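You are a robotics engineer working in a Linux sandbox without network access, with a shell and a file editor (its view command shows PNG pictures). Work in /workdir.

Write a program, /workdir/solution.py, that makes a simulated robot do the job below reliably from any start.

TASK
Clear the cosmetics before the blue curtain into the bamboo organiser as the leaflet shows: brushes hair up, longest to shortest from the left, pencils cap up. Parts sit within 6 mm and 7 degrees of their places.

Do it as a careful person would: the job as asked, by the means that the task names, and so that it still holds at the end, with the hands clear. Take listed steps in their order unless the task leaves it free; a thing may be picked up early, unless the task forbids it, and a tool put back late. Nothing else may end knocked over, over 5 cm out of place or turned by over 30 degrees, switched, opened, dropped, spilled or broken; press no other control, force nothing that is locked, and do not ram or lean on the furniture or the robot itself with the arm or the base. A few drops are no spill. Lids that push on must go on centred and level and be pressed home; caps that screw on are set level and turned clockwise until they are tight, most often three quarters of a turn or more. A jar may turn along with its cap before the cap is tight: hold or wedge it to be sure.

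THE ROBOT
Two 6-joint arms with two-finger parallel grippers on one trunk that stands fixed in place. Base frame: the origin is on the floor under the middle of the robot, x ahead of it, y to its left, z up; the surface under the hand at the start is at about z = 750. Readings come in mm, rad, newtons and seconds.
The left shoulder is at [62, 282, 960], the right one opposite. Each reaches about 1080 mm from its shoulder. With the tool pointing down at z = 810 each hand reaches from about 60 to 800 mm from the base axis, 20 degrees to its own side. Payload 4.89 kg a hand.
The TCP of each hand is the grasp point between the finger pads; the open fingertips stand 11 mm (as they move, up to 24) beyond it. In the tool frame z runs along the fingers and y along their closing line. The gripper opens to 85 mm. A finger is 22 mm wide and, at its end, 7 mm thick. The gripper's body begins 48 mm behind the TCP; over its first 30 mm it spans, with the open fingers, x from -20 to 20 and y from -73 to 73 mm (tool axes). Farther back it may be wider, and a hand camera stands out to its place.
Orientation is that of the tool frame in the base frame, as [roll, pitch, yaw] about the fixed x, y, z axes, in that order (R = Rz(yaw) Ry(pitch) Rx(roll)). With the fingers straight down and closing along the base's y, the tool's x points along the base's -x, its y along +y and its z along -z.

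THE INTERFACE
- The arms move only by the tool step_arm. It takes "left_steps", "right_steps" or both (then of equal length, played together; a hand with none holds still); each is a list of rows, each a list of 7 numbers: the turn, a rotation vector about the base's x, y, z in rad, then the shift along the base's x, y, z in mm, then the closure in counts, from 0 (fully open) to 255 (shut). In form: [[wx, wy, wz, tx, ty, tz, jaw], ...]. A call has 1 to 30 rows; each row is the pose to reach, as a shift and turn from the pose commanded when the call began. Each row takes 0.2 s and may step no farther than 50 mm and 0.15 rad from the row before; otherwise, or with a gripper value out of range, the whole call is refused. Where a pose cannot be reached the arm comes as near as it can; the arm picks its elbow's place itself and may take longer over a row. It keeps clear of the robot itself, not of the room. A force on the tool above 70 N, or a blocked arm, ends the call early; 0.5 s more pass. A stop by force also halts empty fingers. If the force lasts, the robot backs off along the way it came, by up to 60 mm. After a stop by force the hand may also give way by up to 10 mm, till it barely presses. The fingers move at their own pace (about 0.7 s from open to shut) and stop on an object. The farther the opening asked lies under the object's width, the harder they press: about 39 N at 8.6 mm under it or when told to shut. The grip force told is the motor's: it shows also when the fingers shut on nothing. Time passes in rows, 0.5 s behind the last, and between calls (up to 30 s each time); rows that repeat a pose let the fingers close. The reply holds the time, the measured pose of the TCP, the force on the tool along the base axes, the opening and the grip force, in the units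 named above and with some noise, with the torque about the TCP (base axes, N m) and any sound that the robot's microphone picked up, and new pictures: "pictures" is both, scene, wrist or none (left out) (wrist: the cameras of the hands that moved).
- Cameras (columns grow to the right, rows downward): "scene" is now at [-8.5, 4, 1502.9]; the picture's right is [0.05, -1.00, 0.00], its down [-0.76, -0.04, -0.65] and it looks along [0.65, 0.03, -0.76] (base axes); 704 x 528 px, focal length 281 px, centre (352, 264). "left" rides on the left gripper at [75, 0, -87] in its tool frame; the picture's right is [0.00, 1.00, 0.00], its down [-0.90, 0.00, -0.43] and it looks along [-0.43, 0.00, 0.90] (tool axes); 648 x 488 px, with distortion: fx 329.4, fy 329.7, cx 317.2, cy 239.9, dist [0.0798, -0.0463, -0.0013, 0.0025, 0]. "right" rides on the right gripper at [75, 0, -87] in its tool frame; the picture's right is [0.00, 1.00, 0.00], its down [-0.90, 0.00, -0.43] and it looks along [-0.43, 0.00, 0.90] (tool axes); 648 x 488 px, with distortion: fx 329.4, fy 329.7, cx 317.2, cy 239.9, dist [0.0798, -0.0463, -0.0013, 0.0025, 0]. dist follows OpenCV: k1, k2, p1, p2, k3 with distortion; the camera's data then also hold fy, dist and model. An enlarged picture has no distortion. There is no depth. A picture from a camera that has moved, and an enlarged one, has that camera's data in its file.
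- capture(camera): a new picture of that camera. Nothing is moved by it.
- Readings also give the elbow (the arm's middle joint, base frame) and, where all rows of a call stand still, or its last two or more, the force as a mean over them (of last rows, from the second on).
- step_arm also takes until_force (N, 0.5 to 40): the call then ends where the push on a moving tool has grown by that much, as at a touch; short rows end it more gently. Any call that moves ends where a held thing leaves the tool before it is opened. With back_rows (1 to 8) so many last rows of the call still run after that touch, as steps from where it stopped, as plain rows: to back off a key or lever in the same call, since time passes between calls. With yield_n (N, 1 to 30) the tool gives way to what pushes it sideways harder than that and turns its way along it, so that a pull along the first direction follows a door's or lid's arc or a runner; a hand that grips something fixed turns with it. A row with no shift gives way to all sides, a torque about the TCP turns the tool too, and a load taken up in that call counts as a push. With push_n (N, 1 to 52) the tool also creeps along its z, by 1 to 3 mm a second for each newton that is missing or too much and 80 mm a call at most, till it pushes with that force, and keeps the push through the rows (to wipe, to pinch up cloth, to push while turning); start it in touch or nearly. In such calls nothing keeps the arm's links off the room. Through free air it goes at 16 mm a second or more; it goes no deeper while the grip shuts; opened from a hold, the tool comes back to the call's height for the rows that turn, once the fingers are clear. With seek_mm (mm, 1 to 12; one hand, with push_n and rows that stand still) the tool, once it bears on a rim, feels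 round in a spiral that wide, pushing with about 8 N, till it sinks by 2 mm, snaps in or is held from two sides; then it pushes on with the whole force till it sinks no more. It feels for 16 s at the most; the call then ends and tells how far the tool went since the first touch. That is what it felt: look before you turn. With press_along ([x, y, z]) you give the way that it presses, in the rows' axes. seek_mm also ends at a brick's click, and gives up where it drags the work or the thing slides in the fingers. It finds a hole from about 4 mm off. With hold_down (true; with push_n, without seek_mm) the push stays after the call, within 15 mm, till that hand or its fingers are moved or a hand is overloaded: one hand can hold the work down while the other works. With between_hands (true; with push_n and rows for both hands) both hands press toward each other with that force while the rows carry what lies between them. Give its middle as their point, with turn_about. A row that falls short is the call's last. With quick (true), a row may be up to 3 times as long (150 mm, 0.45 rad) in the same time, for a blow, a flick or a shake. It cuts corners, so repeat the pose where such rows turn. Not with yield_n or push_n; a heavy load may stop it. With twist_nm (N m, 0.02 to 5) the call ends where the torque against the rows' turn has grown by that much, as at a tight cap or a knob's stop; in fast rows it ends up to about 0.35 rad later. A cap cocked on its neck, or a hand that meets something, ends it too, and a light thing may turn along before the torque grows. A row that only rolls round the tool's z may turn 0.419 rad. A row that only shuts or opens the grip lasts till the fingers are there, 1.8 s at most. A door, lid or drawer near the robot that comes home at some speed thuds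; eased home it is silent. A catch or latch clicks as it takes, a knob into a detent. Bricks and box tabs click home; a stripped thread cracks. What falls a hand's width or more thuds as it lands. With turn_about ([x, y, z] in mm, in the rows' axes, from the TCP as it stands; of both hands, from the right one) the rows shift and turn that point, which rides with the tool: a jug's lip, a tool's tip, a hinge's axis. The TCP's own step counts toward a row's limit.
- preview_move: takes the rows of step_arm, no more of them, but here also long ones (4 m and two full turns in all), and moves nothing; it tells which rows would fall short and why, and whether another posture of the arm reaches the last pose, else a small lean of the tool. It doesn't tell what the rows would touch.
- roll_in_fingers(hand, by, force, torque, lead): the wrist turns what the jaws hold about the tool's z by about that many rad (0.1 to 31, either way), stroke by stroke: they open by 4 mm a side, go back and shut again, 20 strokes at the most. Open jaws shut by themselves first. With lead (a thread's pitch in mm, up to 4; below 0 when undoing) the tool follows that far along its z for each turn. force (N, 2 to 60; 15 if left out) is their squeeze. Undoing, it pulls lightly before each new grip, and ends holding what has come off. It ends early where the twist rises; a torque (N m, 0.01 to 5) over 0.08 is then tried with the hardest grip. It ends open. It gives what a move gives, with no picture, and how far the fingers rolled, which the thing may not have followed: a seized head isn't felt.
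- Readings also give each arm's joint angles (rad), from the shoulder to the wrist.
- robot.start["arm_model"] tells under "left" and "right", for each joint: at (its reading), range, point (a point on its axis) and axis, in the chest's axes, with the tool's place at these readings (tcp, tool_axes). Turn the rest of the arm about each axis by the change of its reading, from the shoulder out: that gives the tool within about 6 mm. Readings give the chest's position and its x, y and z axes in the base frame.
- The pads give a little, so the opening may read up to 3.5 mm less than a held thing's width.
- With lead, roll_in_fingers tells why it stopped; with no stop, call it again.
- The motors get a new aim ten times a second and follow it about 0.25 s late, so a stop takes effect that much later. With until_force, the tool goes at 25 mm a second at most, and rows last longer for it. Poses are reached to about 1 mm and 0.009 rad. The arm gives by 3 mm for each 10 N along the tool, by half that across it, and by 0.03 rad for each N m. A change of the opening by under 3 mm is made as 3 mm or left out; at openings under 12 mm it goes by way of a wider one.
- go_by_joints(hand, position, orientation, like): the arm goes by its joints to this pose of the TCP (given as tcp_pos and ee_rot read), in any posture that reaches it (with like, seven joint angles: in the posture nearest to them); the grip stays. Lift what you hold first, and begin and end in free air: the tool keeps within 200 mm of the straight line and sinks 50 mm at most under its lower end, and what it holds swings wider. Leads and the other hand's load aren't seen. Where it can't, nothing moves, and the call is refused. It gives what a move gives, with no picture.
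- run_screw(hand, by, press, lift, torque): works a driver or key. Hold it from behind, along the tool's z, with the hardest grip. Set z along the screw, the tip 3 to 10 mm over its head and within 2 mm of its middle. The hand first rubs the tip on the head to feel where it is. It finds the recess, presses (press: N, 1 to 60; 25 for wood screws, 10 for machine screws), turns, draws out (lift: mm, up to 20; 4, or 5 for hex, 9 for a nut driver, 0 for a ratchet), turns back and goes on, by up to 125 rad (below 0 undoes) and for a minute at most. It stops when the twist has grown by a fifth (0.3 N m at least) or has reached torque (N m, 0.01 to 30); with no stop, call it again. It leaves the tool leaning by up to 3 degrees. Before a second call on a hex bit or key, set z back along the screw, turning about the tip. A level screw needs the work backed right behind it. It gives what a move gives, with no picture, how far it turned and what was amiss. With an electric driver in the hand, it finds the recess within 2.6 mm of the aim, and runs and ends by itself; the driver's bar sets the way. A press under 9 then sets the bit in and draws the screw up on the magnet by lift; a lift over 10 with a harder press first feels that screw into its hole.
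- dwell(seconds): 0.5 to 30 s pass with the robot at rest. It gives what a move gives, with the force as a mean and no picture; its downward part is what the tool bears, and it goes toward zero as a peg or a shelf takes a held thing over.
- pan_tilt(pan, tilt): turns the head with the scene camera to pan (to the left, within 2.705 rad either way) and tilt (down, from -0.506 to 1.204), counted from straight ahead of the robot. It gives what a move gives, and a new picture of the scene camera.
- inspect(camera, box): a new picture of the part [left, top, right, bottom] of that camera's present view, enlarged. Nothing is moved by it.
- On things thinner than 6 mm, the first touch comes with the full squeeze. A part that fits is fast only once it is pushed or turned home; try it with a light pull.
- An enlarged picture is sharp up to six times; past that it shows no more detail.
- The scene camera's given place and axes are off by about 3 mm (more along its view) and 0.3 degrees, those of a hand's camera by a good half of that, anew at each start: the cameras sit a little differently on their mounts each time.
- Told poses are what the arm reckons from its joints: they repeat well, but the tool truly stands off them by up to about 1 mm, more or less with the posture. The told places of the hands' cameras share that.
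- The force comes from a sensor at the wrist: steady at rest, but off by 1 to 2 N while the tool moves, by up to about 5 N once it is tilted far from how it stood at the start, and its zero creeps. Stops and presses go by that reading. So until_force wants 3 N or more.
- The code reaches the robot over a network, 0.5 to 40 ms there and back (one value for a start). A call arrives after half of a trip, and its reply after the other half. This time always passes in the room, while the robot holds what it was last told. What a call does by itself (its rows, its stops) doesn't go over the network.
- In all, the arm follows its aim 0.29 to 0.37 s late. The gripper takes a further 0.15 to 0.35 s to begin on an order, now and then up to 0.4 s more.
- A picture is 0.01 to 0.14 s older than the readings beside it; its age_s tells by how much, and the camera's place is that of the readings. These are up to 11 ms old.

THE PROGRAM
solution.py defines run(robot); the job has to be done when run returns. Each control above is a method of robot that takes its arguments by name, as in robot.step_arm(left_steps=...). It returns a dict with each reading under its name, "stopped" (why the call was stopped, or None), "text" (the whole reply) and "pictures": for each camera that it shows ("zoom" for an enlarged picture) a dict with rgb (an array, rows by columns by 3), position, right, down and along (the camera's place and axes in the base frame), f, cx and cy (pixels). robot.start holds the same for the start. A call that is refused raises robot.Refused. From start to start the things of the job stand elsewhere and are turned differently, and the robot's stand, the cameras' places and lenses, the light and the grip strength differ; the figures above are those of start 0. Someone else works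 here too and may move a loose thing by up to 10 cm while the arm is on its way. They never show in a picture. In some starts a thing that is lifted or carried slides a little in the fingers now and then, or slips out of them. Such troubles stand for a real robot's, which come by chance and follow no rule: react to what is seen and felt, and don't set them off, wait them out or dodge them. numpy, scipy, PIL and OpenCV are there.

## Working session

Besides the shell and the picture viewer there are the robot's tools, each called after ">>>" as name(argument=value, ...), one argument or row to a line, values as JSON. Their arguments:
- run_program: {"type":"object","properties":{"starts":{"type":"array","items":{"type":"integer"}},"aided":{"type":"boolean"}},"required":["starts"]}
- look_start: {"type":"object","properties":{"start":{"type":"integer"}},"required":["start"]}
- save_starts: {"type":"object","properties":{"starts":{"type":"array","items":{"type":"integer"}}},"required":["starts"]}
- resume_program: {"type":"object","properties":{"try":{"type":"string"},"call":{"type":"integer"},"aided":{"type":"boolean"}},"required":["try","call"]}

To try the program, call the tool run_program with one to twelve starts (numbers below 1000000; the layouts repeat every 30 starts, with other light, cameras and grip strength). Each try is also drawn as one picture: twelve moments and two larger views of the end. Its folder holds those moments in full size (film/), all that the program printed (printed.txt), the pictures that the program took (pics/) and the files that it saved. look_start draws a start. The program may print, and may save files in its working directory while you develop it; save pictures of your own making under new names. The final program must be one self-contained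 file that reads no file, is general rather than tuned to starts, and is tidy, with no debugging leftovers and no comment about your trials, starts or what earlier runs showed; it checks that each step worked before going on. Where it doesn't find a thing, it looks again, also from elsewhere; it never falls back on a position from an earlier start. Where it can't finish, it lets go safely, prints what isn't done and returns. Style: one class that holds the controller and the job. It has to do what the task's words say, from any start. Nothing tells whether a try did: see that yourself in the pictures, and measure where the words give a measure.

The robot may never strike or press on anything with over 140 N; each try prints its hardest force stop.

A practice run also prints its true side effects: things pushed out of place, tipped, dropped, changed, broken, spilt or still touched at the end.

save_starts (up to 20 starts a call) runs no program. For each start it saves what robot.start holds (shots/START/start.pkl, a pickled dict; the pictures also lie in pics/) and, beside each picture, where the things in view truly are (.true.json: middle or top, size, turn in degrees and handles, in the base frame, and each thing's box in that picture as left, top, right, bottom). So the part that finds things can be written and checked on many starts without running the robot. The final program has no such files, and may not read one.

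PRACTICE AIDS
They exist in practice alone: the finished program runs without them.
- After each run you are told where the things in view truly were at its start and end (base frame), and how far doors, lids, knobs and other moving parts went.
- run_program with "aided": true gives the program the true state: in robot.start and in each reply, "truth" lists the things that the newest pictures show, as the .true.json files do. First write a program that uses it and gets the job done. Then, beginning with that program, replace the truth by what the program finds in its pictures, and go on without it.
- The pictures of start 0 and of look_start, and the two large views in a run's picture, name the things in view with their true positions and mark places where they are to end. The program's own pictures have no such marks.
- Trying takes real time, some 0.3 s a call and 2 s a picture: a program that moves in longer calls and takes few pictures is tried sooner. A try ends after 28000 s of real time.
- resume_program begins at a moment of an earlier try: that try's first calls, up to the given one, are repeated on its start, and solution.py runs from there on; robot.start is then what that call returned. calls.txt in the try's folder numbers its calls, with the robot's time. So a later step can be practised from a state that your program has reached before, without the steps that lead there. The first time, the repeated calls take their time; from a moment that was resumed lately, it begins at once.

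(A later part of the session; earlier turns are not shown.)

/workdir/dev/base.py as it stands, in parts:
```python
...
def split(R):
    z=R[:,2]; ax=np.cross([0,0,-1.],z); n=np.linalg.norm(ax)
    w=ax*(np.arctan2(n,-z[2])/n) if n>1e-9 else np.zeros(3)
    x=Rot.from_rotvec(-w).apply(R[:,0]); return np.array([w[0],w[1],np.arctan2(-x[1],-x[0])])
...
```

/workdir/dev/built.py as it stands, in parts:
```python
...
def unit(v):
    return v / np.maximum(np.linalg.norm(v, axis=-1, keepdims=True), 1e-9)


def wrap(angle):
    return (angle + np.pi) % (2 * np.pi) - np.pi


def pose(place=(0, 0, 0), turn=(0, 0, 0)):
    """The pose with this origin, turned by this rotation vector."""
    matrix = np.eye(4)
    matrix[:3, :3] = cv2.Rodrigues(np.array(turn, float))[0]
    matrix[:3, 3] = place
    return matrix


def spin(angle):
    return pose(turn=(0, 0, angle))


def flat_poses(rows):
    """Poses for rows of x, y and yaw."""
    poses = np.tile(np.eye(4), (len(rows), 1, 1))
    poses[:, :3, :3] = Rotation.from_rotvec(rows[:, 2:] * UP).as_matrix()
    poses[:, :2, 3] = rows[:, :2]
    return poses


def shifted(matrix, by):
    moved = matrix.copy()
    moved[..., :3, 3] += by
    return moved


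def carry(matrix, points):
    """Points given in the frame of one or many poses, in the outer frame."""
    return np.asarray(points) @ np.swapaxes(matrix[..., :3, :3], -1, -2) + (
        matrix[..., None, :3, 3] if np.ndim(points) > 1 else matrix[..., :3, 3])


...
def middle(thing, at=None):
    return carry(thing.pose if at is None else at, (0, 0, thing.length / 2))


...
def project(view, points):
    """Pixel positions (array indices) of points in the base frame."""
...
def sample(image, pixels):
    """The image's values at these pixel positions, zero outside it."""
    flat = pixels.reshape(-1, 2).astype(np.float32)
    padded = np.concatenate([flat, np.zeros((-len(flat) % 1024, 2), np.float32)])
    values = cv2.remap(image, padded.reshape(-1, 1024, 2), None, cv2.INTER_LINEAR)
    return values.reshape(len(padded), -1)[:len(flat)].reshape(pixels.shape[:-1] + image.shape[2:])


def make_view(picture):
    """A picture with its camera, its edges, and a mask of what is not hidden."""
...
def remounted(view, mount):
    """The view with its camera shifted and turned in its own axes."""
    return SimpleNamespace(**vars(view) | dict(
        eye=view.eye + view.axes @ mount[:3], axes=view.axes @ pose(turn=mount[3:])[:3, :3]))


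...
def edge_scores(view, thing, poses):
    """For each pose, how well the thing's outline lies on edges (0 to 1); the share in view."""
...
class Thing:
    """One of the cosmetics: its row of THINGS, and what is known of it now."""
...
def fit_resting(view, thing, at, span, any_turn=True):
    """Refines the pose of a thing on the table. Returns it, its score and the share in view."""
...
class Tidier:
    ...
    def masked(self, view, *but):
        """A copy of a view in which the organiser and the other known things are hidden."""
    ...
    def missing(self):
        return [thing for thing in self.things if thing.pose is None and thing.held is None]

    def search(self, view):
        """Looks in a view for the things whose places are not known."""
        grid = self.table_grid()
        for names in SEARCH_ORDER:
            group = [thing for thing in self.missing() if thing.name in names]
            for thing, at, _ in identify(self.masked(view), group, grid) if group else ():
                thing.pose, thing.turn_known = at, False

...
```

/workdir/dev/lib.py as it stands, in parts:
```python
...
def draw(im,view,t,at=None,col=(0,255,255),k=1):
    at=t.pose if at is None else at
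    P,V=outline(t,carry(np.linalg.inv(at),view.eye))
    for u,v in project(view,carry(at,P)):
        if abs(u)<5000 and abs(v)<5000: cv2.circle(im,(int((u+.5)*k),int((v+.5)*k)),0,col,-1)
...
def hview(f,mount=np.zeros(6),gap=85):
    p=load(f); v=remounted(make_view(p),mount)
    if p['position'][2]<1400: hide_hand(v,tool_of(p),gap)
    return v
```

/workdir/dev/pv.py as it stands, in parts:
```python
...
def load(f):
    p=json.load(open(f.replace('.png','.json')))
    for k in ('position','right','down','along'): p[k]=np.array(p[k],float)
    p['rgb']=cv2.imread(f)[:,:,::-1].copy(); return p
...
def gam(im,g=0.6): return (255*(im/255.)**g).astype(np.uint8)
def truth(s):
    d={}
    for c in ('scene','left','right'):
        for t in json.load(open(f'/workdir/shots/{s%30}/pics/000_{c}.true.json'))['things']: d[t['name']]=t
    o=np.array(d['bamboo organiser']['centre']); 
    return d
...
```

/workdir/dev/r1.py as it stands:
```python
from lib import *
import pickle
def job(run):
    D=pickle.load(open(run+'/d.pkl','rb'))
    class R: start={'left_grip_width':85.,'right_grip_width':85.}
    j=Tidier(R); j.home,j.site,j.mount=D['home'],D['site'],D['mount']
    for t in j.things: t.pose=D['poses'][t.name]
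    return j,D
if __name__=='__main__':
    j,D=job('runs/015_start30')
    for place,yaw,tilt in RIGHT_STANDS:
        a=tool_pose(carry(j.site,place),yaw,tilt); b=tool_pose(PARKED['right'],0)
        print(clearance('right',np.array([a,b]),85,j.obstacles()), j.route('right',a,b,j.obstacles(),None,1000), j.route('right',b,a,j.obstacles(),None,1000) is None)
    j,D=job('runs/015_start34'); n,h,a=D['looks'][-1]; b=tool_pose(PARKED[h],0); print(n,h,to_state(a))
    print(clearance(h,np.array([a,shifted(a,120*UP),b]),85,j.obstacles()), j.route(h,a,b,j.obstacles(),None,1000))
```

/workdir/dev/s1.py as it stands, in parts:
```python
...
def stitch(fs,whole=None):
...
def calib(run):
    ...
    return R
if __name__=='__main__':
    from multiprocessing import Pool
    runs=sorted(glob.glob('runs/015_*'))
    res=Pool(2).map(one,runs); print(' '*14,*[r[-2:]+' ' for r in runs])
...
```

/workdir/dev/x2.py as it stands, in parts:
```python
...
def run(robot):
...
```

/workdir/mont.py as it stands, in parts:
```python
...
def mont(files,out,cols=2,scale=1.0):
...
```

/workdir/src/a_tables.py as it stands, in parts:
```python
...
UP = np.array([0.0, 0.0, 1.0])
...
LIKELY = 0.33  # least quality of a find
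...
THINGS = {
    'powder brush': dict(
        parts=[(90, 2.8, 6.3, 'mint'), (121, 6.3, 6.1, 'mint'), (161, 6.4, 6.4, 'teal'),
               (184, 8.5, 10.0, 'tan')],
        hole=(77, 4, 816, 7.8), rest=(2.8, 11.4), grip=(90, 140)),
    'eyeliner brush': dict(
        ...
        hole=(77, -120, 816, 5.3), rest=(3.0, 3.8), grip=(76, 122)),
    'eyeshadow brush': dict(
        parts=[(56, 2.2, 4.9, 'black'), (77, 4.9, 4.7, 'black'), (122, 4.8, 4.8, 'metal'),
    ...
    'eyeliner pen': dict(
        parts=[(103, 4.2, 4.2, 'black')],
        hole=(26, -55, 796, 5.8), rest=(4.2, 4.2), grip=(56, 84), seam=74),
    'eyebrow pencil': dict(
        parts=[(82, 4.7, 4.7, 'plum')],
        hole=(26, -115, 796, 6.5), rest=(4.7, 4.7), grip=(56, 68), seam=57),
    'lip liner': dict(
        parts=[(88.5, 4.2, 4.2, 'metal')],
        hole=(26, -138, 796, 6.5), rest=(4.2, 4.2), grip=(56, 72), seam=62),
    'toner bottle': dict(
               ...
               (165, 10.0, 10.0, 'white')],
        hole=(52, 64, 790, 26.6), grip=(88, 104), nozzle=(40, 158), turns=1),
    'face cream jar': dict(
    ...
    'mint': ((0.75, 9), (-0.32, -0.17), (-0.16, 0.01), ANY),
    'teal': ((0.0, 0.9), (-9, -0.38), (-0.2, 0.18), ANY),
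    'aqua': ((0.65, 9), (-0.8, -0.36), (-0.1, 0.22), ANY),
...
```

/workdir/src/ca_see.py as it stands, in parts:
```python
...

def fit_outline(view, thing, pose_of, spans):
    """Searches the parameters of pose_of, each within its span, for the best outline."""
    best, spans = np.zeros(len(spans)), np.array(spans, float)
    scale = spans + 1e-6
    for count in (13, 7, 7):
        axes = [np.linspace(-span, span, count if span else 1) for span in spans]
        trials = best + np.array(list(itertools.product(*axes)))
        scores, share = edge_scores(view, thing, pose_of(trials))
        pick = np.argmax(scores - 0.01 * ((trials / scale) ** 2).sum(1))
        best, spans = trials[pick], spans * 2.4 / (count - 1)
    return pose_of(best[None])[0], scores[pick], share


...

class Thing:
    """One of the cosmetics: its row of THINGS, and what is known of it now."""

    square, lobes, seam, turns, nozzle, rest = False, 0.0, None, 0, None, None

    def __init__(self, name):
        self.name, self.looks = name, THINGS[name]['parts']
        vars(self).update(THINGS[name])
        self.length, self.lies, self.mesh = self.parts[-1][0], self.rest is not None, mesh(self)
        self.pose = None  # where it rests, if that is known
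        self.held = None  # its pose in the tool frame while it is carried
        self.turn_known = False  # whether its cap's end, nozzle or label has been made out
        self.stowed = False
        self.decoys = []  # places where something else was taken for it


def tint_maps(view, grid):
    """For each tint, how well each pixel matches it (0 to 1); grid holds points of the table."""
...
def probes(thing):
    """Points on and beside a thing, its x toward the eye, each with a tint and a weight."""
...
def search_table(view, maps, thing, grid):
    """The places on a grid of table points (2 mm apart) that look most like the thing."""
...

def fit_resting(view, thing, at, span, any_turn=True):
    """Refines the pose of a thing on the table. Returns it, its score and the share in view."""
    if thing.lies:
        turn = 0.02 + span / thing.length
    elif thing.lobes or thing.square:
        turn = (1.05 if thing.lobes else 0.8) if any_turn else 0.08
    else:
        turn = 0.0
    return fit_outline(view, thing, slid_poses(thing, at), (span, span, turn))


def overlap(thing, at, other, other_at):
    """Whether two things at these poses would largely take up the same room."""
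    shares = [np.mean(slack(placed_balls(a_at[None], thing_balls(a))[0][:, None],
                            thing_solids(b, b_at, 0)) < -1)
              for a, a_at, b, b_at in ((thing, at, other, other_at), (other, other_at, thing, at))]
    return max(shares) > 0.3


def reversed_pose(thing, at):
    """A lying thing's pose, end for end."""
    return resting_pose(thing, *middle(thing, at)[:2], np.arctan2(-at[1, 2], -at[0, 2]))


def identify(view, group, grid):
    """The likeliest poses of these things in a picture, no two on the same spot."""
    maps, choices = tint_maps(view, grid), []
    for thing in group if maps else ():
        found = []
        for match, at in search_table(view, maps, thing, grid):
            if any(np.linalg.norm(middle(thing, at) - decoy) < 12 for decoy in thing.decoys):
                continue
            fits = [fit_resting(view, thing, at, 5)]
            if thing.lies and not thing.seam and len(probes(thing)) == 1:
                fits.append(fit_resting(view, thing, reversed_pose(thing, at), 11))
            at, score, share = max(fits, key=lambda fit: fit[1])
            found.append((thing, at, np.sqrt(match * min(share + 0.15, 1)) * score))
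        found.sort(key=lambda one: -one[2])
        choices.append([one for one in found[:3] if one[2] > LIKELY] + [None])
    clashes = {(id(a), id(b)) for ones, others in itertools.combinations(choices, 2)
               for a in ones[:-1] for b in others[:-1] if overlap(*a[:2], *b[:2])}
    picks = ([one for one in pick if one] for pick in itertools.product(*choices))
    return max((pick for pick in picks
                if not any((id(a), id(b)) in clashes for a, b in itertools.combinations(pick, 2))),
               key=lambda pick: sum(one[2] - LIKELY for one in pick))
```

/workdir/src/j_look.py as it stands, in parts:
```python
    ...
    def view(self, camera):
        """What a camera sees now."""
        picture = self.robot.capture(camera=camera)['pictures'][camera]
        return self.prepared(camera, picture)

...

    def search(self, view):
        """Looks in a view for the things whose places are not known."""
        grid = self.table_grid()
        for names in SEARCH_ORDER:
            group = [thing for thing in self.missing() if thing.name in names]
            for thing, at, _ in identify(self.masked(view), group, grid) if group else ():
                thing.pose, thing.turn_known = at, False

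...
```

View /workdir/pics/a.png

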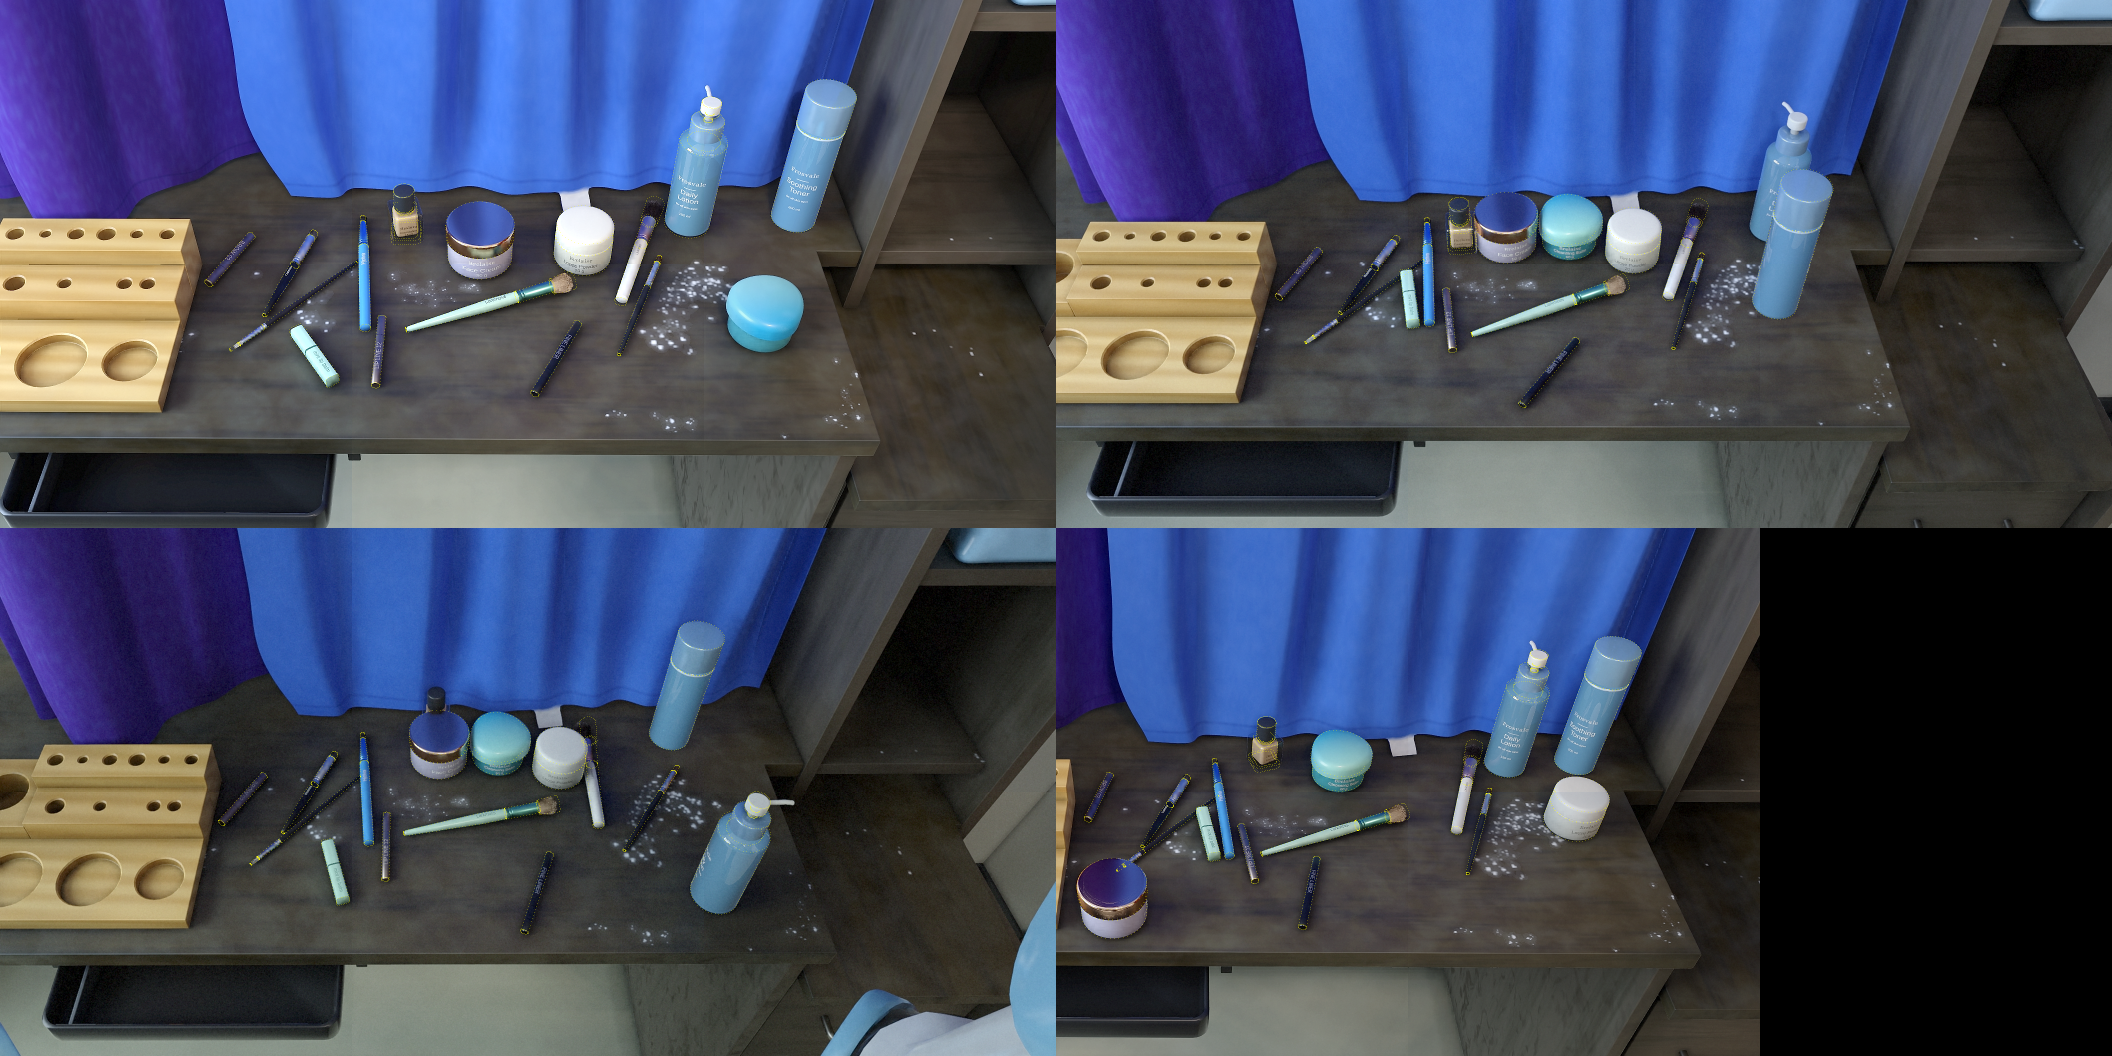

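```bash
cd /workdir && sed -i "s/'teal': ((0.0, 0.9), (-9, -0.38)/'teal': ((0.0, 1.2), (-9, -0.38)/" src/a_tables.py && cat > dev/s3.py <<'E'
from s1 import *
def one(run):
    j,D,T,o,S,sc,sups=calib(run); s=int(run.split('start')[1])
    looks=[x for x in S if x[0]!='scene'][-len(D['looks']):] if D['looks'] else []
    out=[]; sco=[]
    T['eyeshadow brush']=Thing('eyeshadow brush'); T['eyeshadow brush'].pose=D['poses']['eyeshadow brush']
    for k,((n,h,tool),(c,pf,zs)) in enumerate(zip(D['looks'],looks)):
        v=hview(pf,j.mount[h])
        for t in j.things: t.pose=T[t.name].pose
        for t in j.things:
            m=j.masked(v,t); at,score,share=fit_resting(m,t,t.pose,5)
            if share>.5:
                away=shifted(t.pose,np.array([-45,30,0])); _,s2,sh2=fit_resting(m,t,away,5)
                sco.append((t.name,score,s2 if sh2>.5 else np.nan,np.linalg.norm(middle(t)[:2]-v.eye[:2]),share))
        if k%3: continue
        vis=[t.name for t in j.things if edge_scores(j.masked(v,t),t,t.pose[None])[1]>.75]
        for t in j.things: t.pose=None
        t0=time.time(); j.search(v); dt=time.time()-t0
        bad=[]; 
        for t in j.things:
            if t.pose is not None and np.linalg.norm((middle(t)-middle(T[t.name]))[:2])>14: bad.append(t.name)
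        out.append(f'{s} {n[:9]} vis {len(vis)} missed {[t.name for t in j.missing() if t.name in vis]} WRONG {[b+("" if b in vis else "(hid)") for b in bad]} {dt:.0f}s')
    return out,sco
if __name__=='__main__':
    from multiprocessing import Pool
    res=Pool(2).map(one,sorted(glob.glob('runs/015_*'))[1:])
    for o,_ in res: print(*o,sep='\n')
    sco=[x for _,s in res for x in s]
    for n in THINGS:
        A=np.array([x[1:] for x in sco if x[0]==n and x[3]<260])
        if len(A): print(f'{n:20s}',len(A),np.percentile(A[:,0],[0,5,50]),np.nanpercentile(A[:,1],[50,90,100]))
E
export OMP_NUM_THREADS=1 OPENBLAS_NUM_THREADS=1; time python3 dev/s3.py
```

```text
34 eyebrow p vis 7 missed [] WRONG ['blush brush(hid)', 'eyeshadow brush', 'lip liner'] 6s
34 eyeliner  vis 9 missed [] WRONG [] 6s
34 cleansing vis 12 missed ['lip brush'] WRONG ['toner bottle(hid)'] 6s
35 eyebrow p vis 7 missed [] WRONG ['blush brush(hid)', 'eyeshadow brush', 'lip liner'] 6s
35 eyeliner  vis 11 missed [] WRONG [] 7s
35 cleansing vis 13 missed ['lip brush'] WRONG ['eyeliner brush', 'eyeliner pen'] 7s
36 eyebrow p vis 4 missed [] WRONG ['eyeliner pen(hid)', 'lip liner(hid)'] 6s
36 lip liner vis 11 missed ['foundation bottle'] WRONG [] 7s
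36 eyeliner  vis 12 missed [] WRONG [] 6s
38 eyebrow p vis 7 missed [] WRONG ['lip brush(hid)'] 6s
38 lip liner vis 10 missed ['eyeliner pen'] WRONG ['blush brush(hid)', 'lip liner'] 7s
39 eyebrow p vis 8 missed [] WRONG ['eyeliner pen(hid)'] 7s
39 lip liner vis 11 missed [] WRONG [] 6s
39 lotion pu vis 7 missed ['face cream jar'] WRONG [] 6s
41 eyebrow p vis 7 missed [] WRONG [] 7s
41 lip liner vis 12 missed [] WRONG [] 6s
41 cleansing vis 11 missed ['face cream jar'] WRONG ['eyeliner pen', 'eyebrow pencil', 'lip liner(hid)'] 6s
44 eyebrow p vis 7 missed ['lip liner'] WRONG ['blush brush(hid)', 'eyeliner pen(hid)'] 7s
44 lip liner vis 10 missed [] WRONG [] 7s
44 cleansing vis 11 missed [] WRONG [] 6s
47 eyebrow p vis 6 missed [] WRONG ['eyeliner brush', 'blush brush(hid)', 'lip brush(hid)', 'eyeshadow brush', 'lip liner'] 6s
47 lip liner vis 11 missed [] WRONG [] 6s
47 cleansing vis 8 missed ['powder brush', 'lotion pump bottle', 'face cream jar'] WRONG ['lip balm(hid)', 'eyeliner pen(hid)', 'lip liner(hid)', 'toner bottle(hid)'] 6s
50 eyebrow p vis 7 missed [] WRONG ['eyeliner pen(hid)'] 6s
50 lip liner vis 10 missed ['eyeliner pen'] WRONG [] 7s
50 lotion pu vis 7 missed [] WRONG [] 6s
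57 eyebrow p vis 6 missed [] WRONG ['lip brush(hid)', 'eyeshadow brush'] 6s
57 eyeliner  vis 10 missed [] WRONG ['eyeliner pen'] 6s
57 lotion pu vis 6 missed ['powder brush'] WRONG ['lip balm(hid)'] 6s
58 eyebrow p vis 8 missed [] WRONG ['eyeliner brush', 'lip brush(hid)'] 6s
58 lip liner vis 11 missed [] WRONG [] 6s
58 lotion pu vis 8 missed ['powder brush', 'lotion pump bottle'] WRONG ['lip balm(hid)', 'eyeliner pen(hid)'] 6s
powder brush         61 [0.64 0.69 0.75] [0.12 0.22 0.3 ]
eyeliner brush       67 [0.51 0.54 0.61] [0.42 0.58 0.7 ]
eyebrow brush        69 [0.74 0.76 0.81] [0.22 0.28 0.36]
blush brush          14 [0.66 0.67 0.71] [0.32 0.35 0.35]
lip brush            20 [0.56 0.57 0.62] [0.31 0.44 0.54]
eyeshadow brush      68 [0.58 0.6  0.65] [0.39 0.46 0.52]
lip balm             58 [0.77 0.79 0.87] [0.15 0.18 0.48]
eyeliner pen         53 [0.52 0.52 0.58] [0.28 0.36 0.57]
eyebrow pencil       58 [0.73 0.73 0.78] [0.6  0.64 0.66]
lip liner            68 [0.77 0.79 0.83] [0.12 0.22 0.25]
toner bottle         3 [0.64 0.65 0.73] [0.26 0.28 0.28]
lotion pump bottle   6 [0.55 0.55 0.58] [0.17 0.21 0.25]
face cream jar       42 [0.71 0.72 0.78] [0.2  0.26 0.28]
cleansing balm jar   24 [0.62 0.63 0.73] [0.15 0.19 0.24]
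face powder jar      18 [0.5  0.6  0.68] [0.13 0.18 0.23]
foundation bottle    54 [0.47 0.5  0.54] [0.22 0.27 0.33]
real	2m25.143s
user	4m16.884s
sys	0m16.405s
```

```bash
cd /workdir && cat > dev/s4.py <<'E'
from s1 import *
import pickle
def one(run):
    j,D,T,o,S,sc,sups=calib(run); s=int(run.split('start')[1])
    looks=[x for x in S if x[0]!='scene'][-len(D['looks']):]
    T['eyeshadow brush']=Thing('eyeshadow brush'); T['eyeshadow brush'].pose=D['poses']['eyeshadow brush']
    out=[]
    for (n,h,tool),(c,pf,zs) in zip(D['looks'],looks):
        for t in j.things: t.pose=T[t.name].pose
        t=[t for t in j.things if t.name==n][0]
        if D['poses'][n] is None or np.linalg.norm(middle(t,D['poses'][n])-middle(t))>20: continue
        v=hview(pf,j.mount[h]); z=hview(zs[0],j.mount[h])
        a1,s1,_=fit_resting(j.masked(v,t),t,t.pose,7); a2,s2,sh=fit_resting(j.masked(z,t),t,a1,2,False)
        out.append(dict(s=s,n=n,h=h,plain=pf,zoom=zs[0],mount=j.mount[h],a1=a1,at=a2,true=t.pose,s1=s1,s2=s2,share=sh,off=j.site[:3,3]-o))
    return out
if __name__=='__main__':
    from multiprocessing import Pool
    res=sum(Pool(2).map(one,sorted(glob.glob('runs/015_*'))[1:]),[]); pickle.dump(res,open('dev/looks.pkl','wb'))
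    for n in THINGS:
        R=[r for r in res if r['n']==n]; t=Thing(n)
        if R:
            d=np.array([middle(t,r['at'])-middle(t,r['true'])-r['off'] for r in R])[:,:2]; e=np.array([middle(t,r['at'])-middle(t,r['a1']) for r in R])[:,:2]
            print(f'{n:20s}',len(R),'err',d.mean(0),d.std(0),'zoom-plain',abs(e).max(0),'score',np.percentile([r['s2'] for r in R],[0,50]),np.percentile([r['share'] for r in R],[0,50]))
    ims=[]
    for n in ('eyebrow pencil','lip liner','eyeliner pen','lip balm'):
        t=Thing(n); col=[]
        for r in [r for r in res if r['n']==n]:
            p=load(r['zoom']); v=remounted(make_view(p),r['mount']); e=carry(np.linalg.inv(r['at']),v.eye); b=unit(np.cross(UP,e*[1,1,0]))
            P=np.arange(-6,110,.25)[None,:,None]*UP+np.arange(-9,9,.25)[:,None,None]*b
            col.append(gam(sample(p['rgb'],project(v,carry(r['at'],P))),.6)[:,:,::-1])
        ims.append(np.vstack(col))
    mont(ims,'pics/a.png',4)
E
export OMP_NUM_THREADS=1 OPENBLAS_NUM_THREADS=1; time python3 dev/s4.py
```

```text
eyeliner brush       10 err [-0.49  0.35] [0.51 0.37] zoom-plain [1.26 1.41] score [0.55 0.64] [0.94 0.98]
lip balm             11 err [1.96 0.54] [0.61 0.52] zoom-plain [0.74 0.26] score [0.74 0.8 ] [0.96 1.  ]
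eyeliner pen         5 err [-2.88 -0.19] [1.12 3.65] zoom-plain [1.72 1.79] score [0.41 0.67] [1. 1.]
eyebrow pencil       11 err [-2.07  0.97] [0.34 0.55] zoom-plain [0.89 1.67] score [0.48 0.53] [1. 1.]
lip liner            11 err [1.84 0.14] [0.45 0.2 ] zoom-plain [0.89 0.71] score [0.59 0.61] [1. 1.]
lotion pump bottle   5 err [-0.44  0.59] [0.31 0.34] zoom-plain [1.65 1.24] score [0.44 0.47] [0.9  0.93]
cleansing balm jar   10 err [ 0.72 -0.58] [0.38 0.64] zoom-plain [0.99 1.11] score [0.52 0.6 ] [0.93 0.98]
foundation bottle    10 err [0.12 0.48] [0.46 0.3 ] zoom-plain [0.89 1.06] score [0.37 0.4 ] [0.87 0.98]
real	0m11.627s
user	0m19.673s
sys	0m0.674s
```

View /workdir/pics/a.png

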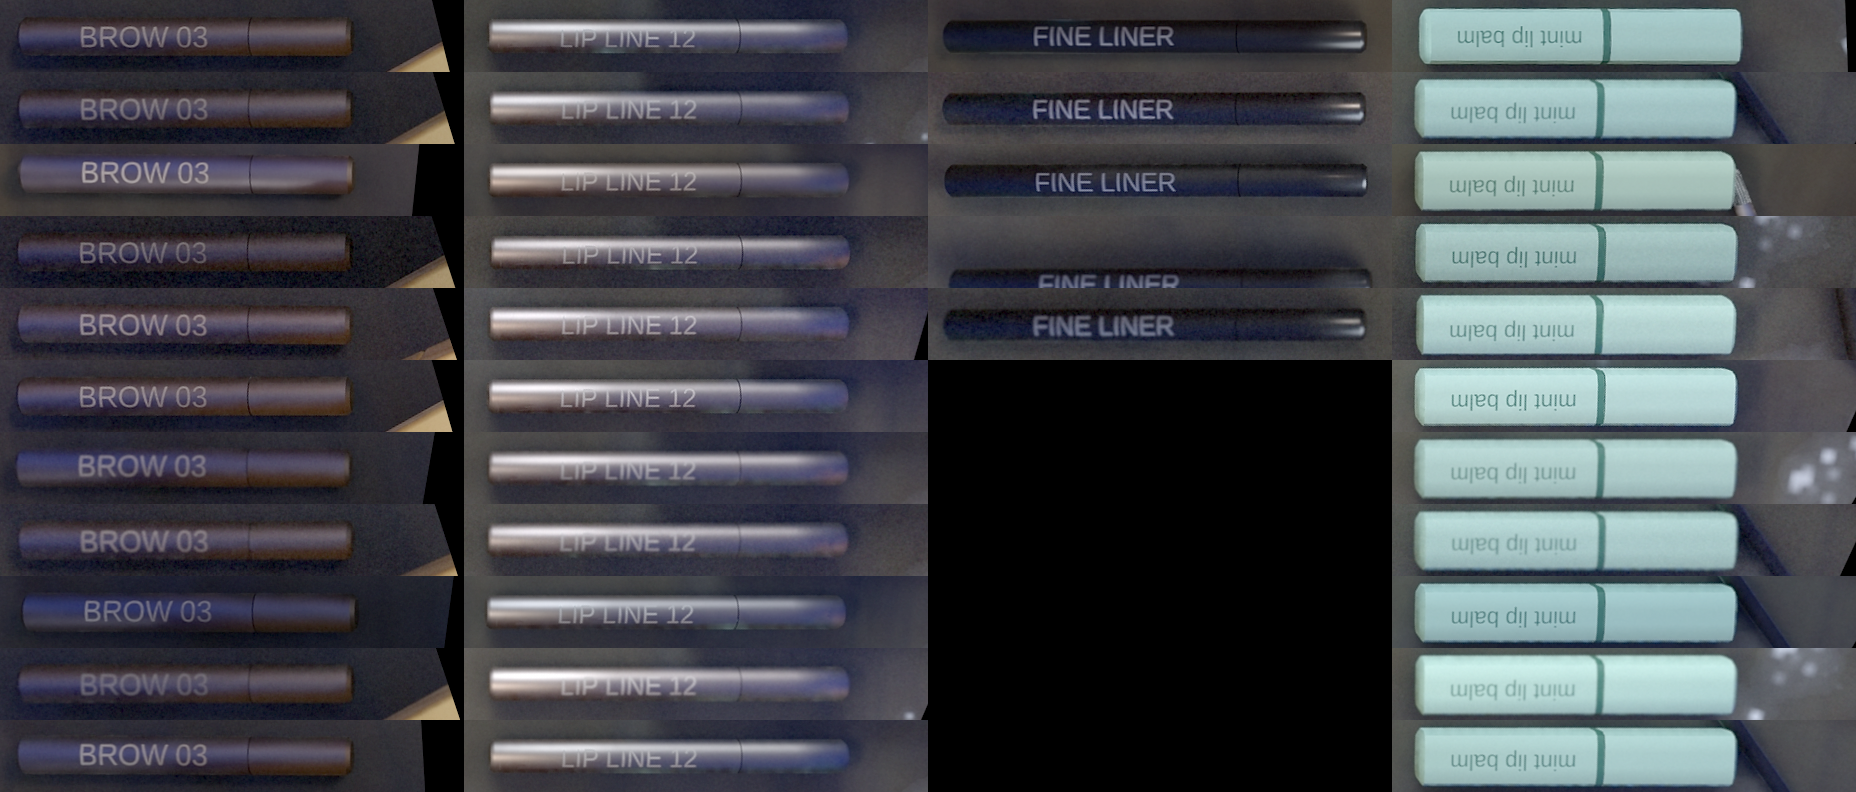

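```bash
cd /workdir && cat > dev/s5.py <<'E'
from s1 import *
import pickle
ims=[]
for s in (50,57,44):
    j,D,T,o,S,sc,sups=calib(f'runs/015_start{s}'); p=stitch(sc[2]); v=remounted(make_view(p),j.mount['scene'])
    t=T['lotion pump bottle']; at=fit_resting(v,t,t.pose,6)[0]
    P=np.arange(-35,60,.2)[None,:,None]*np.array([1,0,0])+np.arange(185,105,-.2)[:,None,None]*UP
    im=sample(p['rgb'],project(v,carry(at,P)))[:,:,::-1].copy(); im[::50,::3]=(0,0,255); im[::3,25::50]=(0,0,255); ims.append(im)
res=pickle.load(open('dev/looks.pkl','rb'))
for r in res:
    if r['n'].startswith('lotion'):
        p=load(r['zoom']); v=remounted(make_view(p),r['mount']); im=gam(p['rgb'],.8)[:,:,::-1].copy(); draw(im,v,Thing(r['n']),r['at'])
        for x in range(0,45,5): cv2.circle(im,tuple(project(v,carry(r['at'],(x,0,160))).astype(int).tolist()),2,(0,0,255),-1)
        ims.append(cv2.resize(im,None,fx=.8,fy=.8))
F=[gam(load(r['zoom'])['rgb'],.7)[120:380,200:460,::-1] for r in res if r['n'].startswith('found')]
ims=[cv2.copyMakeBorder(i,0,400-i.shape[0],0,520-i.shape[1],0) for i in ims]
cv2.imwrite('pics/a.png',np.vstack([np.hstack(ims[:4]),np.hstack(ims[4:8]),np.hstack(F[:7]+F[-1:])]))
E
export OMP_NUM_THREADS=1 OPENBLAS_NUM_THREADS=1; python3 dev/s5.py; python3 - <<'E'
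import sys; sys.path+=['/workdir/dev']
from pv import *
print([round(truth(s)['foundation bottle']['yaw']+90) for s in range(30)]); print([round((truth(s)['lotion pump bottle']['yaw']+270)%360-180) for s in range(30)])
E
```

```text
[6, 6, 219, 6, 6, 6, 6, 6, 6, 15, 5, 6, 6, 6, 6, 6, 6, 6, 9, 6, 6, 6, 2, 6, 6, 6, 6, -3, 30, 6]
[-169, 86, 174, 0, 19, 0, 162, -1, -23, 0, 3, 0, -105, 149, 100, 91, 31, 16, -169, 74, -112, 0, 123, -152, -91, 53, -48, -84, 0, 0]
```

View /workdir/pics/a.png

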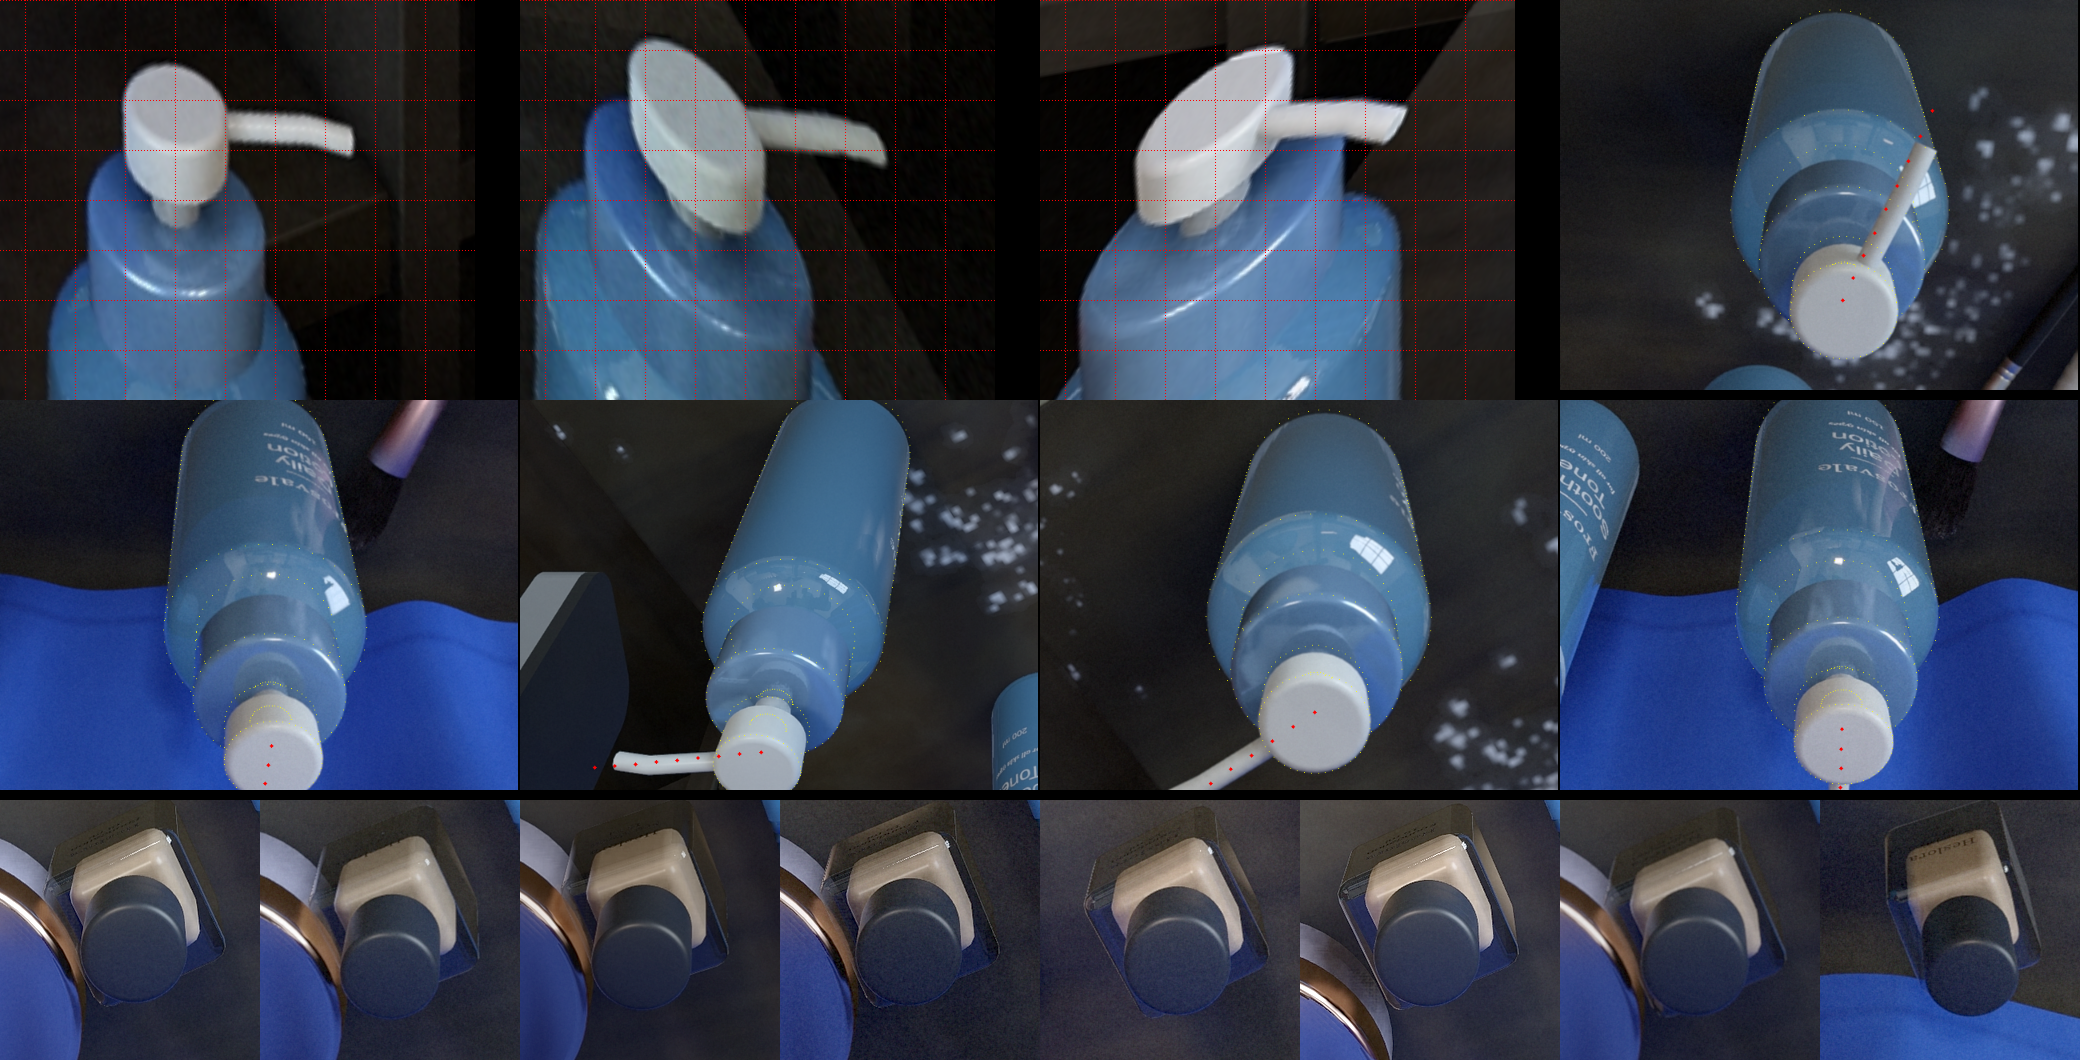

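```bash
cd /workdir && python3 - <<'E'
p='/workdir/src/ca_see.py'; s=open(p).read()
a=s.index("def fit_outline("); b=s.index("class Thing")
s=s[:a]+'''def fit_outline(view, thing, pose_of, *stages):
    """Searches the parameters of pose_of (in mm), within the spans of one stage after the other.

    Returns the pose with the best outline, its score and the share of the outline in view.
    """
    reach = np.max(stages, 0).astype(float)
    best = np.zeros(len(reach))
    step = max(1.3 * np.linalg.norm(middle(thing, pose_of(best[None])[0]) - view.eye) / view.fx, 0.55)
    rounds = [(np.array(spans), step) for spans in stages]
    for spans, step in rounds + [(np.minimum(reach, step), step / 2), (np.minimum(reach, step / 3), step / 6)]:
        axes = [step * np.arange(-count, count + 1) for count in np.ceil(spans / step - 1e-6)]
        trials = best + np.array(list(itertools.product(*axes)))
        scores, share = edge_scores(view, thing, pose_of(trials))
        pick = np.argmax(scores - 0.01 * ((trials / (reach + 1e-6)) ** 2).sum(1))
        best = trials[pick]
    return pose_of(best[None])[0], scores[pick], share


'''+s[b:]
a=s.index("def fit_resting("); b=s.index("def overlap(")
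s=s[:a]+'''def fit_resting(view, thing, at, span, any_turn=True):
    """Refines the pose of a thing on the table. Returns it, its score and the share in view."""
    centre, way = middle(thing, at), unit(at[:3, 2 if thing.lies else 0] * (1, 1, 0))
    lever = thing.length / 2 if thing.lies else 3.0 if thing.lobes else 12.0

    def pose_of(rows):
        turns = flat_poses(rows / lever)
        turns[:, :3, 3] = centre + rows[:, :1] * way + rows[:, 1:2] * np.cross(UP, way)
        return turns @ shifted(at, -centre)

    if thing.lies:
        return fit_outline(view, thing, pose_of, (0, span, span), (2.5 * span, 0, 0), (1, 1, 1))
    if not (thing.lobes or thing.square):
        return fit_outline(view, thing, pose_of, (span, span, 0))
    if not any_turn:
        return fit_outline(view, thing, pose_of, (span, span, 0), (1, 1, 1))
    turn = 1.05 if thing.lobes else 0.8
    return fit_outline(view, thing, pose_of, (span, span, 0), (2.5, 2.5, turn * lever), (1, 1, 1))


'''+s[b:]
a=s.index("def identify(")
s=s[:a]+'''def candidates(view, maps, thing, grid):
    """Yields poses at which a picture may show the thing, each with its quality."""
    for match, at in search_table(view, maps, thing, grid):
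        if all(np.linalg.norm(middle(thing, at) - decoy) > 12 for decoy in thing.decoys):
            fits = [fit_resting(view, thing, at, 4)]
            if thing.lies and not thing.seam and len(probes(thing)) == 1:
                fits.append(fit_resting(view, thing, reversed_pose(thing, at), 5))
            at, score, share = max(fits, key=lambda fit: fit[1])
            yield thing, at, np.sqrt(match * min(share + 0.15, 1)) * score


def identify(views, group, grid):
    """The likeliest poses of these things in some pictures, no two on the same spot."""
    tinted, choices = [(view, tint_maps(view, grid)) for view in views], []
    for thing in group:
        found = [one for view, maps in tinted if maps for one in candidates(view, maps, thing, grid)]
        found.sort(key=lambda one: -one[2])
        choices.append([one for one in found[:4] if one[2] > LIKELY] + [None])
    clashes = {(id(a), id(b)) for ones, others in itertools.combinations(choices, 2)
               for a in ones[:-1] for b in others[:-1] if overlap(*a[:2], *b[:2])}
    picks = ([one for one in pick if one] for pick in itertools.product(*choices))
    return max((pick for pick in picks
                if not any((id(a), id(b)) in clashes for a, b in itertools.combinations(pick, 2))),
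               key=lambda pick: sum(one[2] - LIKELY for one in pick))


def cap_evidence(view, thing, at):
    """Above 0 where a pencil's print lies toward this pose's foot and its seam toward the top."""
    toward = unit(carry(np.linalg.inv(at), view.eye) * (1, 1, 0))
    angles = np.linspace(-0.9, 0.9, 19)[:, None]
    arc = thing.parts[0][1] * (np.cos(angles) * toward + np.sin(angles) * np.cross(UP, toward))
    along = np.linspace(0, thing.length, 4 * int(thing.length) + 1)
    strip = sample(view.log, project(view, carry(at, arc[:, None] + along[:, None] * UP))).mean(2)
    strip = cv2.GaussianBlur(strip, (0, 0), 1.2)
    busy = np.abs(np.gradient(strip, axis=1)).mean(0)
    groove = np.median(cv2.blur(strip, (15, 1)) - strip, 0)
    printed, seam = np.abs(along / thing.length - 0.3) < 0.11, np.abs(along - thing.seam) < 2
    print_ratio = np.log(np.median(busy[printed]) / np.median(busy[printed[::-1]]))
    if abs(print_ratio) > 0.5:
        return print_ratio
    return 10 * (groove[seam].max() - groove[seam[::-1]].max())


def nozzle_turn(view, thing, at):
    """The turn about its axis that lays a pump bottle's nozzle on the white streak, or None."""
    reach, height = thing.nozzle
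    turns = np.arange(-np.pi, np.pi, 0.01)
    poses = at @ flat_poses(turns[:, None] * UP)
    lines = [[(x, y, height - 2.5 * (x / reach) ** 3) for x in np.linspace(15, reach - 2, 10)]
             for y in (-1.5, 0, 1.5, -4.5, 4.5)]
    pixels = project(view, carry(poses, np.reshape(lines, (-1, 3)))).reshape(len(turns), 5, -1, 2)
    reds, free = sample(view.log[..., 0], pixels), sample(view.free, pixels) > 0.99
    contrast = np.minimum(reds[:, :3].mean(1)[:, None] - reds[:, 3:], 0.8).mean(1) * free.all(1)
    scores = contrast.mean(1)
    peak = turns[scores.argmax()]
    top = (scores - 0.8 * scores.max()).clip(0) * (np.abs(wrap(turns - peak)) < 0.2)
    return peak + top @ wrap(turns - peak) / top.sum() if scores.max() > 0.3 else None


def turned_right(view, thing, at):
    """A resting thing's pose with its cap, nozzle or front the right way round, or None."""
    if thing.seam:
        evidence = cap_evidence(view, thing, at)
        return None if abs(evidence) < 0.1 else at if evidence > 0 else reversed_pose(thing, at)
    if thing.nozzle:
        turn = nozzle_turn(view, thing, at)
        return None if turn is None else at @ spin(turn)
    if thing.square:
        return at @ spin(-np.pi / 2 * np.round(np.arctan2(at[1, 0], at[0, 0]) / (np.pi / 2)))
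    return at
'''
open(p,'w').write(s)
p='/workdir/src/a_tables.py'; s=open(p).read()
s=s.replace("nozzle=(40, 158)","nozzle=(36, 159.3)").replace("parts=[(103, 4.2, 4.2, 'black')]","parts=[(104, 4.2, 4.2, 'black')]").replace("seam=74)","seam=73)").replace("(88.5, 4.2","(89, 4.2").replace("seam=62)","seam=62.5)").replace("seam=57)","seam=57.5)")
open(p,'w').write(s)
p='/workdir/src/j_look.py'; s=open(p).read()
s=s.replace('''    def search(self, view):
        """Looks in a view for''','''    def search(self, *views):
        """Looks in these views for''').replace("identify(self.masked(view), group, grid) if group","identify(map(self.masked, views), group, grid) if group")
open(p,'w').write(s)
E
cat > dev/s6.py <<'E'
from s1 import *
import pickle
res=pickle.load(open('dev/looks.pkl','rb')); out={}
for r in res:
    t=Thing(r['n']); z=hview(r['zoom'],r['mount']); t0=time.time()
    start=shifted(r['true']@spin(0 if t.lies or t.nozzle else .5),np.array([5,-4,0]))
    at,sc,sh=fit_resting(z,t,start,8); dt=time.time()-t0; d=(middle(t,at)-middle(t,r['at']))[:2]
    e=cap_evidence(z,t,at) if t.seam else nozzle_turn(z,t,at) if t.nozzle else (np.arctan2(*(np.linalg.inv(r['true'])@at)[1::-1,0])+np.pi/4)%(np.pi/2)-np.pi/4 if t.square else 0
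    out.setdefault(r['n'],[]).append((np.abs(d).max(),sc,np.nan if e is None else e,dt))
for n,v in out.items(): v=np.array(v); print(n,'\n  ',v[:,0].round(1),'\n  ',v[:,1],'\n  ',v[:,2],v[:,3].max().round(2))
E
export OMP_NUM_THREADS=1 OPENBLAS_NUM_THREADS=1; python3 dev/s6.py; time python3 dev/s1.py
```

```text
eyebrow pencil 
   [ 0.   0.9  0.7  9.7  6.1  0.1  5.5 14.5  1.3  0.6  5. ] 
   [0.58 0.53 0.53 0.42 0.47 0.58 0.45 0.41 0.51 0.54 0.43] 
   [ 2.32  1.9   2.76 -0.37  1.26  2.18  1.84 -1.62  2.33  2.01  2.16] 0.01
eyeliner brush 
   [8.2 2.1 7.3 6.8 3.2 4.  0.1 5.6 6.5 4.2] 
   [0.62 0.57 0.62 0.6  0.62 0.61 0.61 0.51 0.58 0.56] 
   [0. 0. 0. 0. 0. 0. 0. 0. 0. 0.] 0.02
lip balm 
   [4.4 0.1 0.7 0.5 0.1 0.1 0.  0.  0.2 0.  0. ] 
   [0.76 0.81 0.77 0.77 0.74 0.8  0.79 0.82 0.81 0.79 0.81] 
   [2.72 2.22 3.07 2.22 2.19 2.97 2.11 1.85 2.91 2.33 2.53] 0.01
lip liner 
   [0.3 0.2 0.2 0.7 0.1 0.3 0.4 0.4 0.1 0.5 0.3] 
   [0.67 0.59 0.59 0.66 0.6  0.62 0.64 0.61 0.61 0.58 0.61] 
   [1.97 1.91 2.43 1.57 1.81 1.79 1.74 1.63 1.75 1.94 1.66] 0.01
foundation bottle 
   [0.1 0.6 0.  0.2 0.2 0.1 0.2 0.  0.2 0.8] 
   [0.39 0.37 0.35 0.43 0.39 0.39 0.34 0.45 0.39 0.43] 
   [ 0.17  0.1   0.3   0.16  0.09  0.07  0.45 -0.    0.16  0.  ] 0.19
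cleansing balm jar 
   [2.4 0.1 0.1 0.  0.1 0.1 0.  0.  1.6 0. ] 
   [0.54 0.56 0.56 0.63 0.56 0.54 0.71 0.71 0.71 0.72] 
   [0. 0. 0. 0. 0. 0. 0. 0. 0. 0.] 0.02
eyeliner pen 
   [ 7.9  9.   8.2 11.2 10.3] 
   [0.61 0.64 0.6  0.59 0.59] 
   [ 1.61  0.6  -2.57  0.54 -1.17] 0.01
lotion pump bottle 
   [0. 0. 0. 0. 0.] 
   [0.49 0.45 0.47 0.48 0.45] 
   [-0.12   nan  0.06 -0.06   nan] 0.02
               30  34  35  36  38  39  41  44  47  50  57  58 
powder brush    0   1   1   1   1   2   1   1   2   0   2   1 
eyeliner brush  1   1   1   5   2   1   1   0   2   0   2   5 
eyebrow brush   0   1   2   1   1   1   1   1   1   0   1   2 
blush brush     1   2   2   2   1   2   1   2   3   0   4   4 
lip brush       0   2   2   2   0   2   0   3   3   9   2   3 
eyeshadow brus  ?   ?   ?   ?   ?   ?   ?   ?   ?   ?   ?   ? 
lip balm        2   1   2   1   2   0   9   2   0   2   2   2 
eyeliner pen    3   2   3   3   4   3   1   2   4   2   4   3 
eyebrow pencil  3   2   1   0   3   2   0   1   4   1   2   1 
lip liner       1   1   1   1   2   1   2   1   0   1   1   2 
toner bottle    1   3   6   4   2   6   4   5   2   4   4   7 
lotion pump bo  2   3   3   3   3   2   4   4   -   2   2   3 
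face cream jar  1   4   3   3   2   2   4   5   1   2   2   1 
cleansing balm  3   4   5   5   5   -   6   5   2   5   3   6 
face powder ja  2   2   4   2   1   3   5   4   2   2   2   4 
foundation bot  2   1   3   4   3   2   4   3   1   3   -   3 
real	0m57.460s
user	1m43.514s
sys	0m5.776s
```

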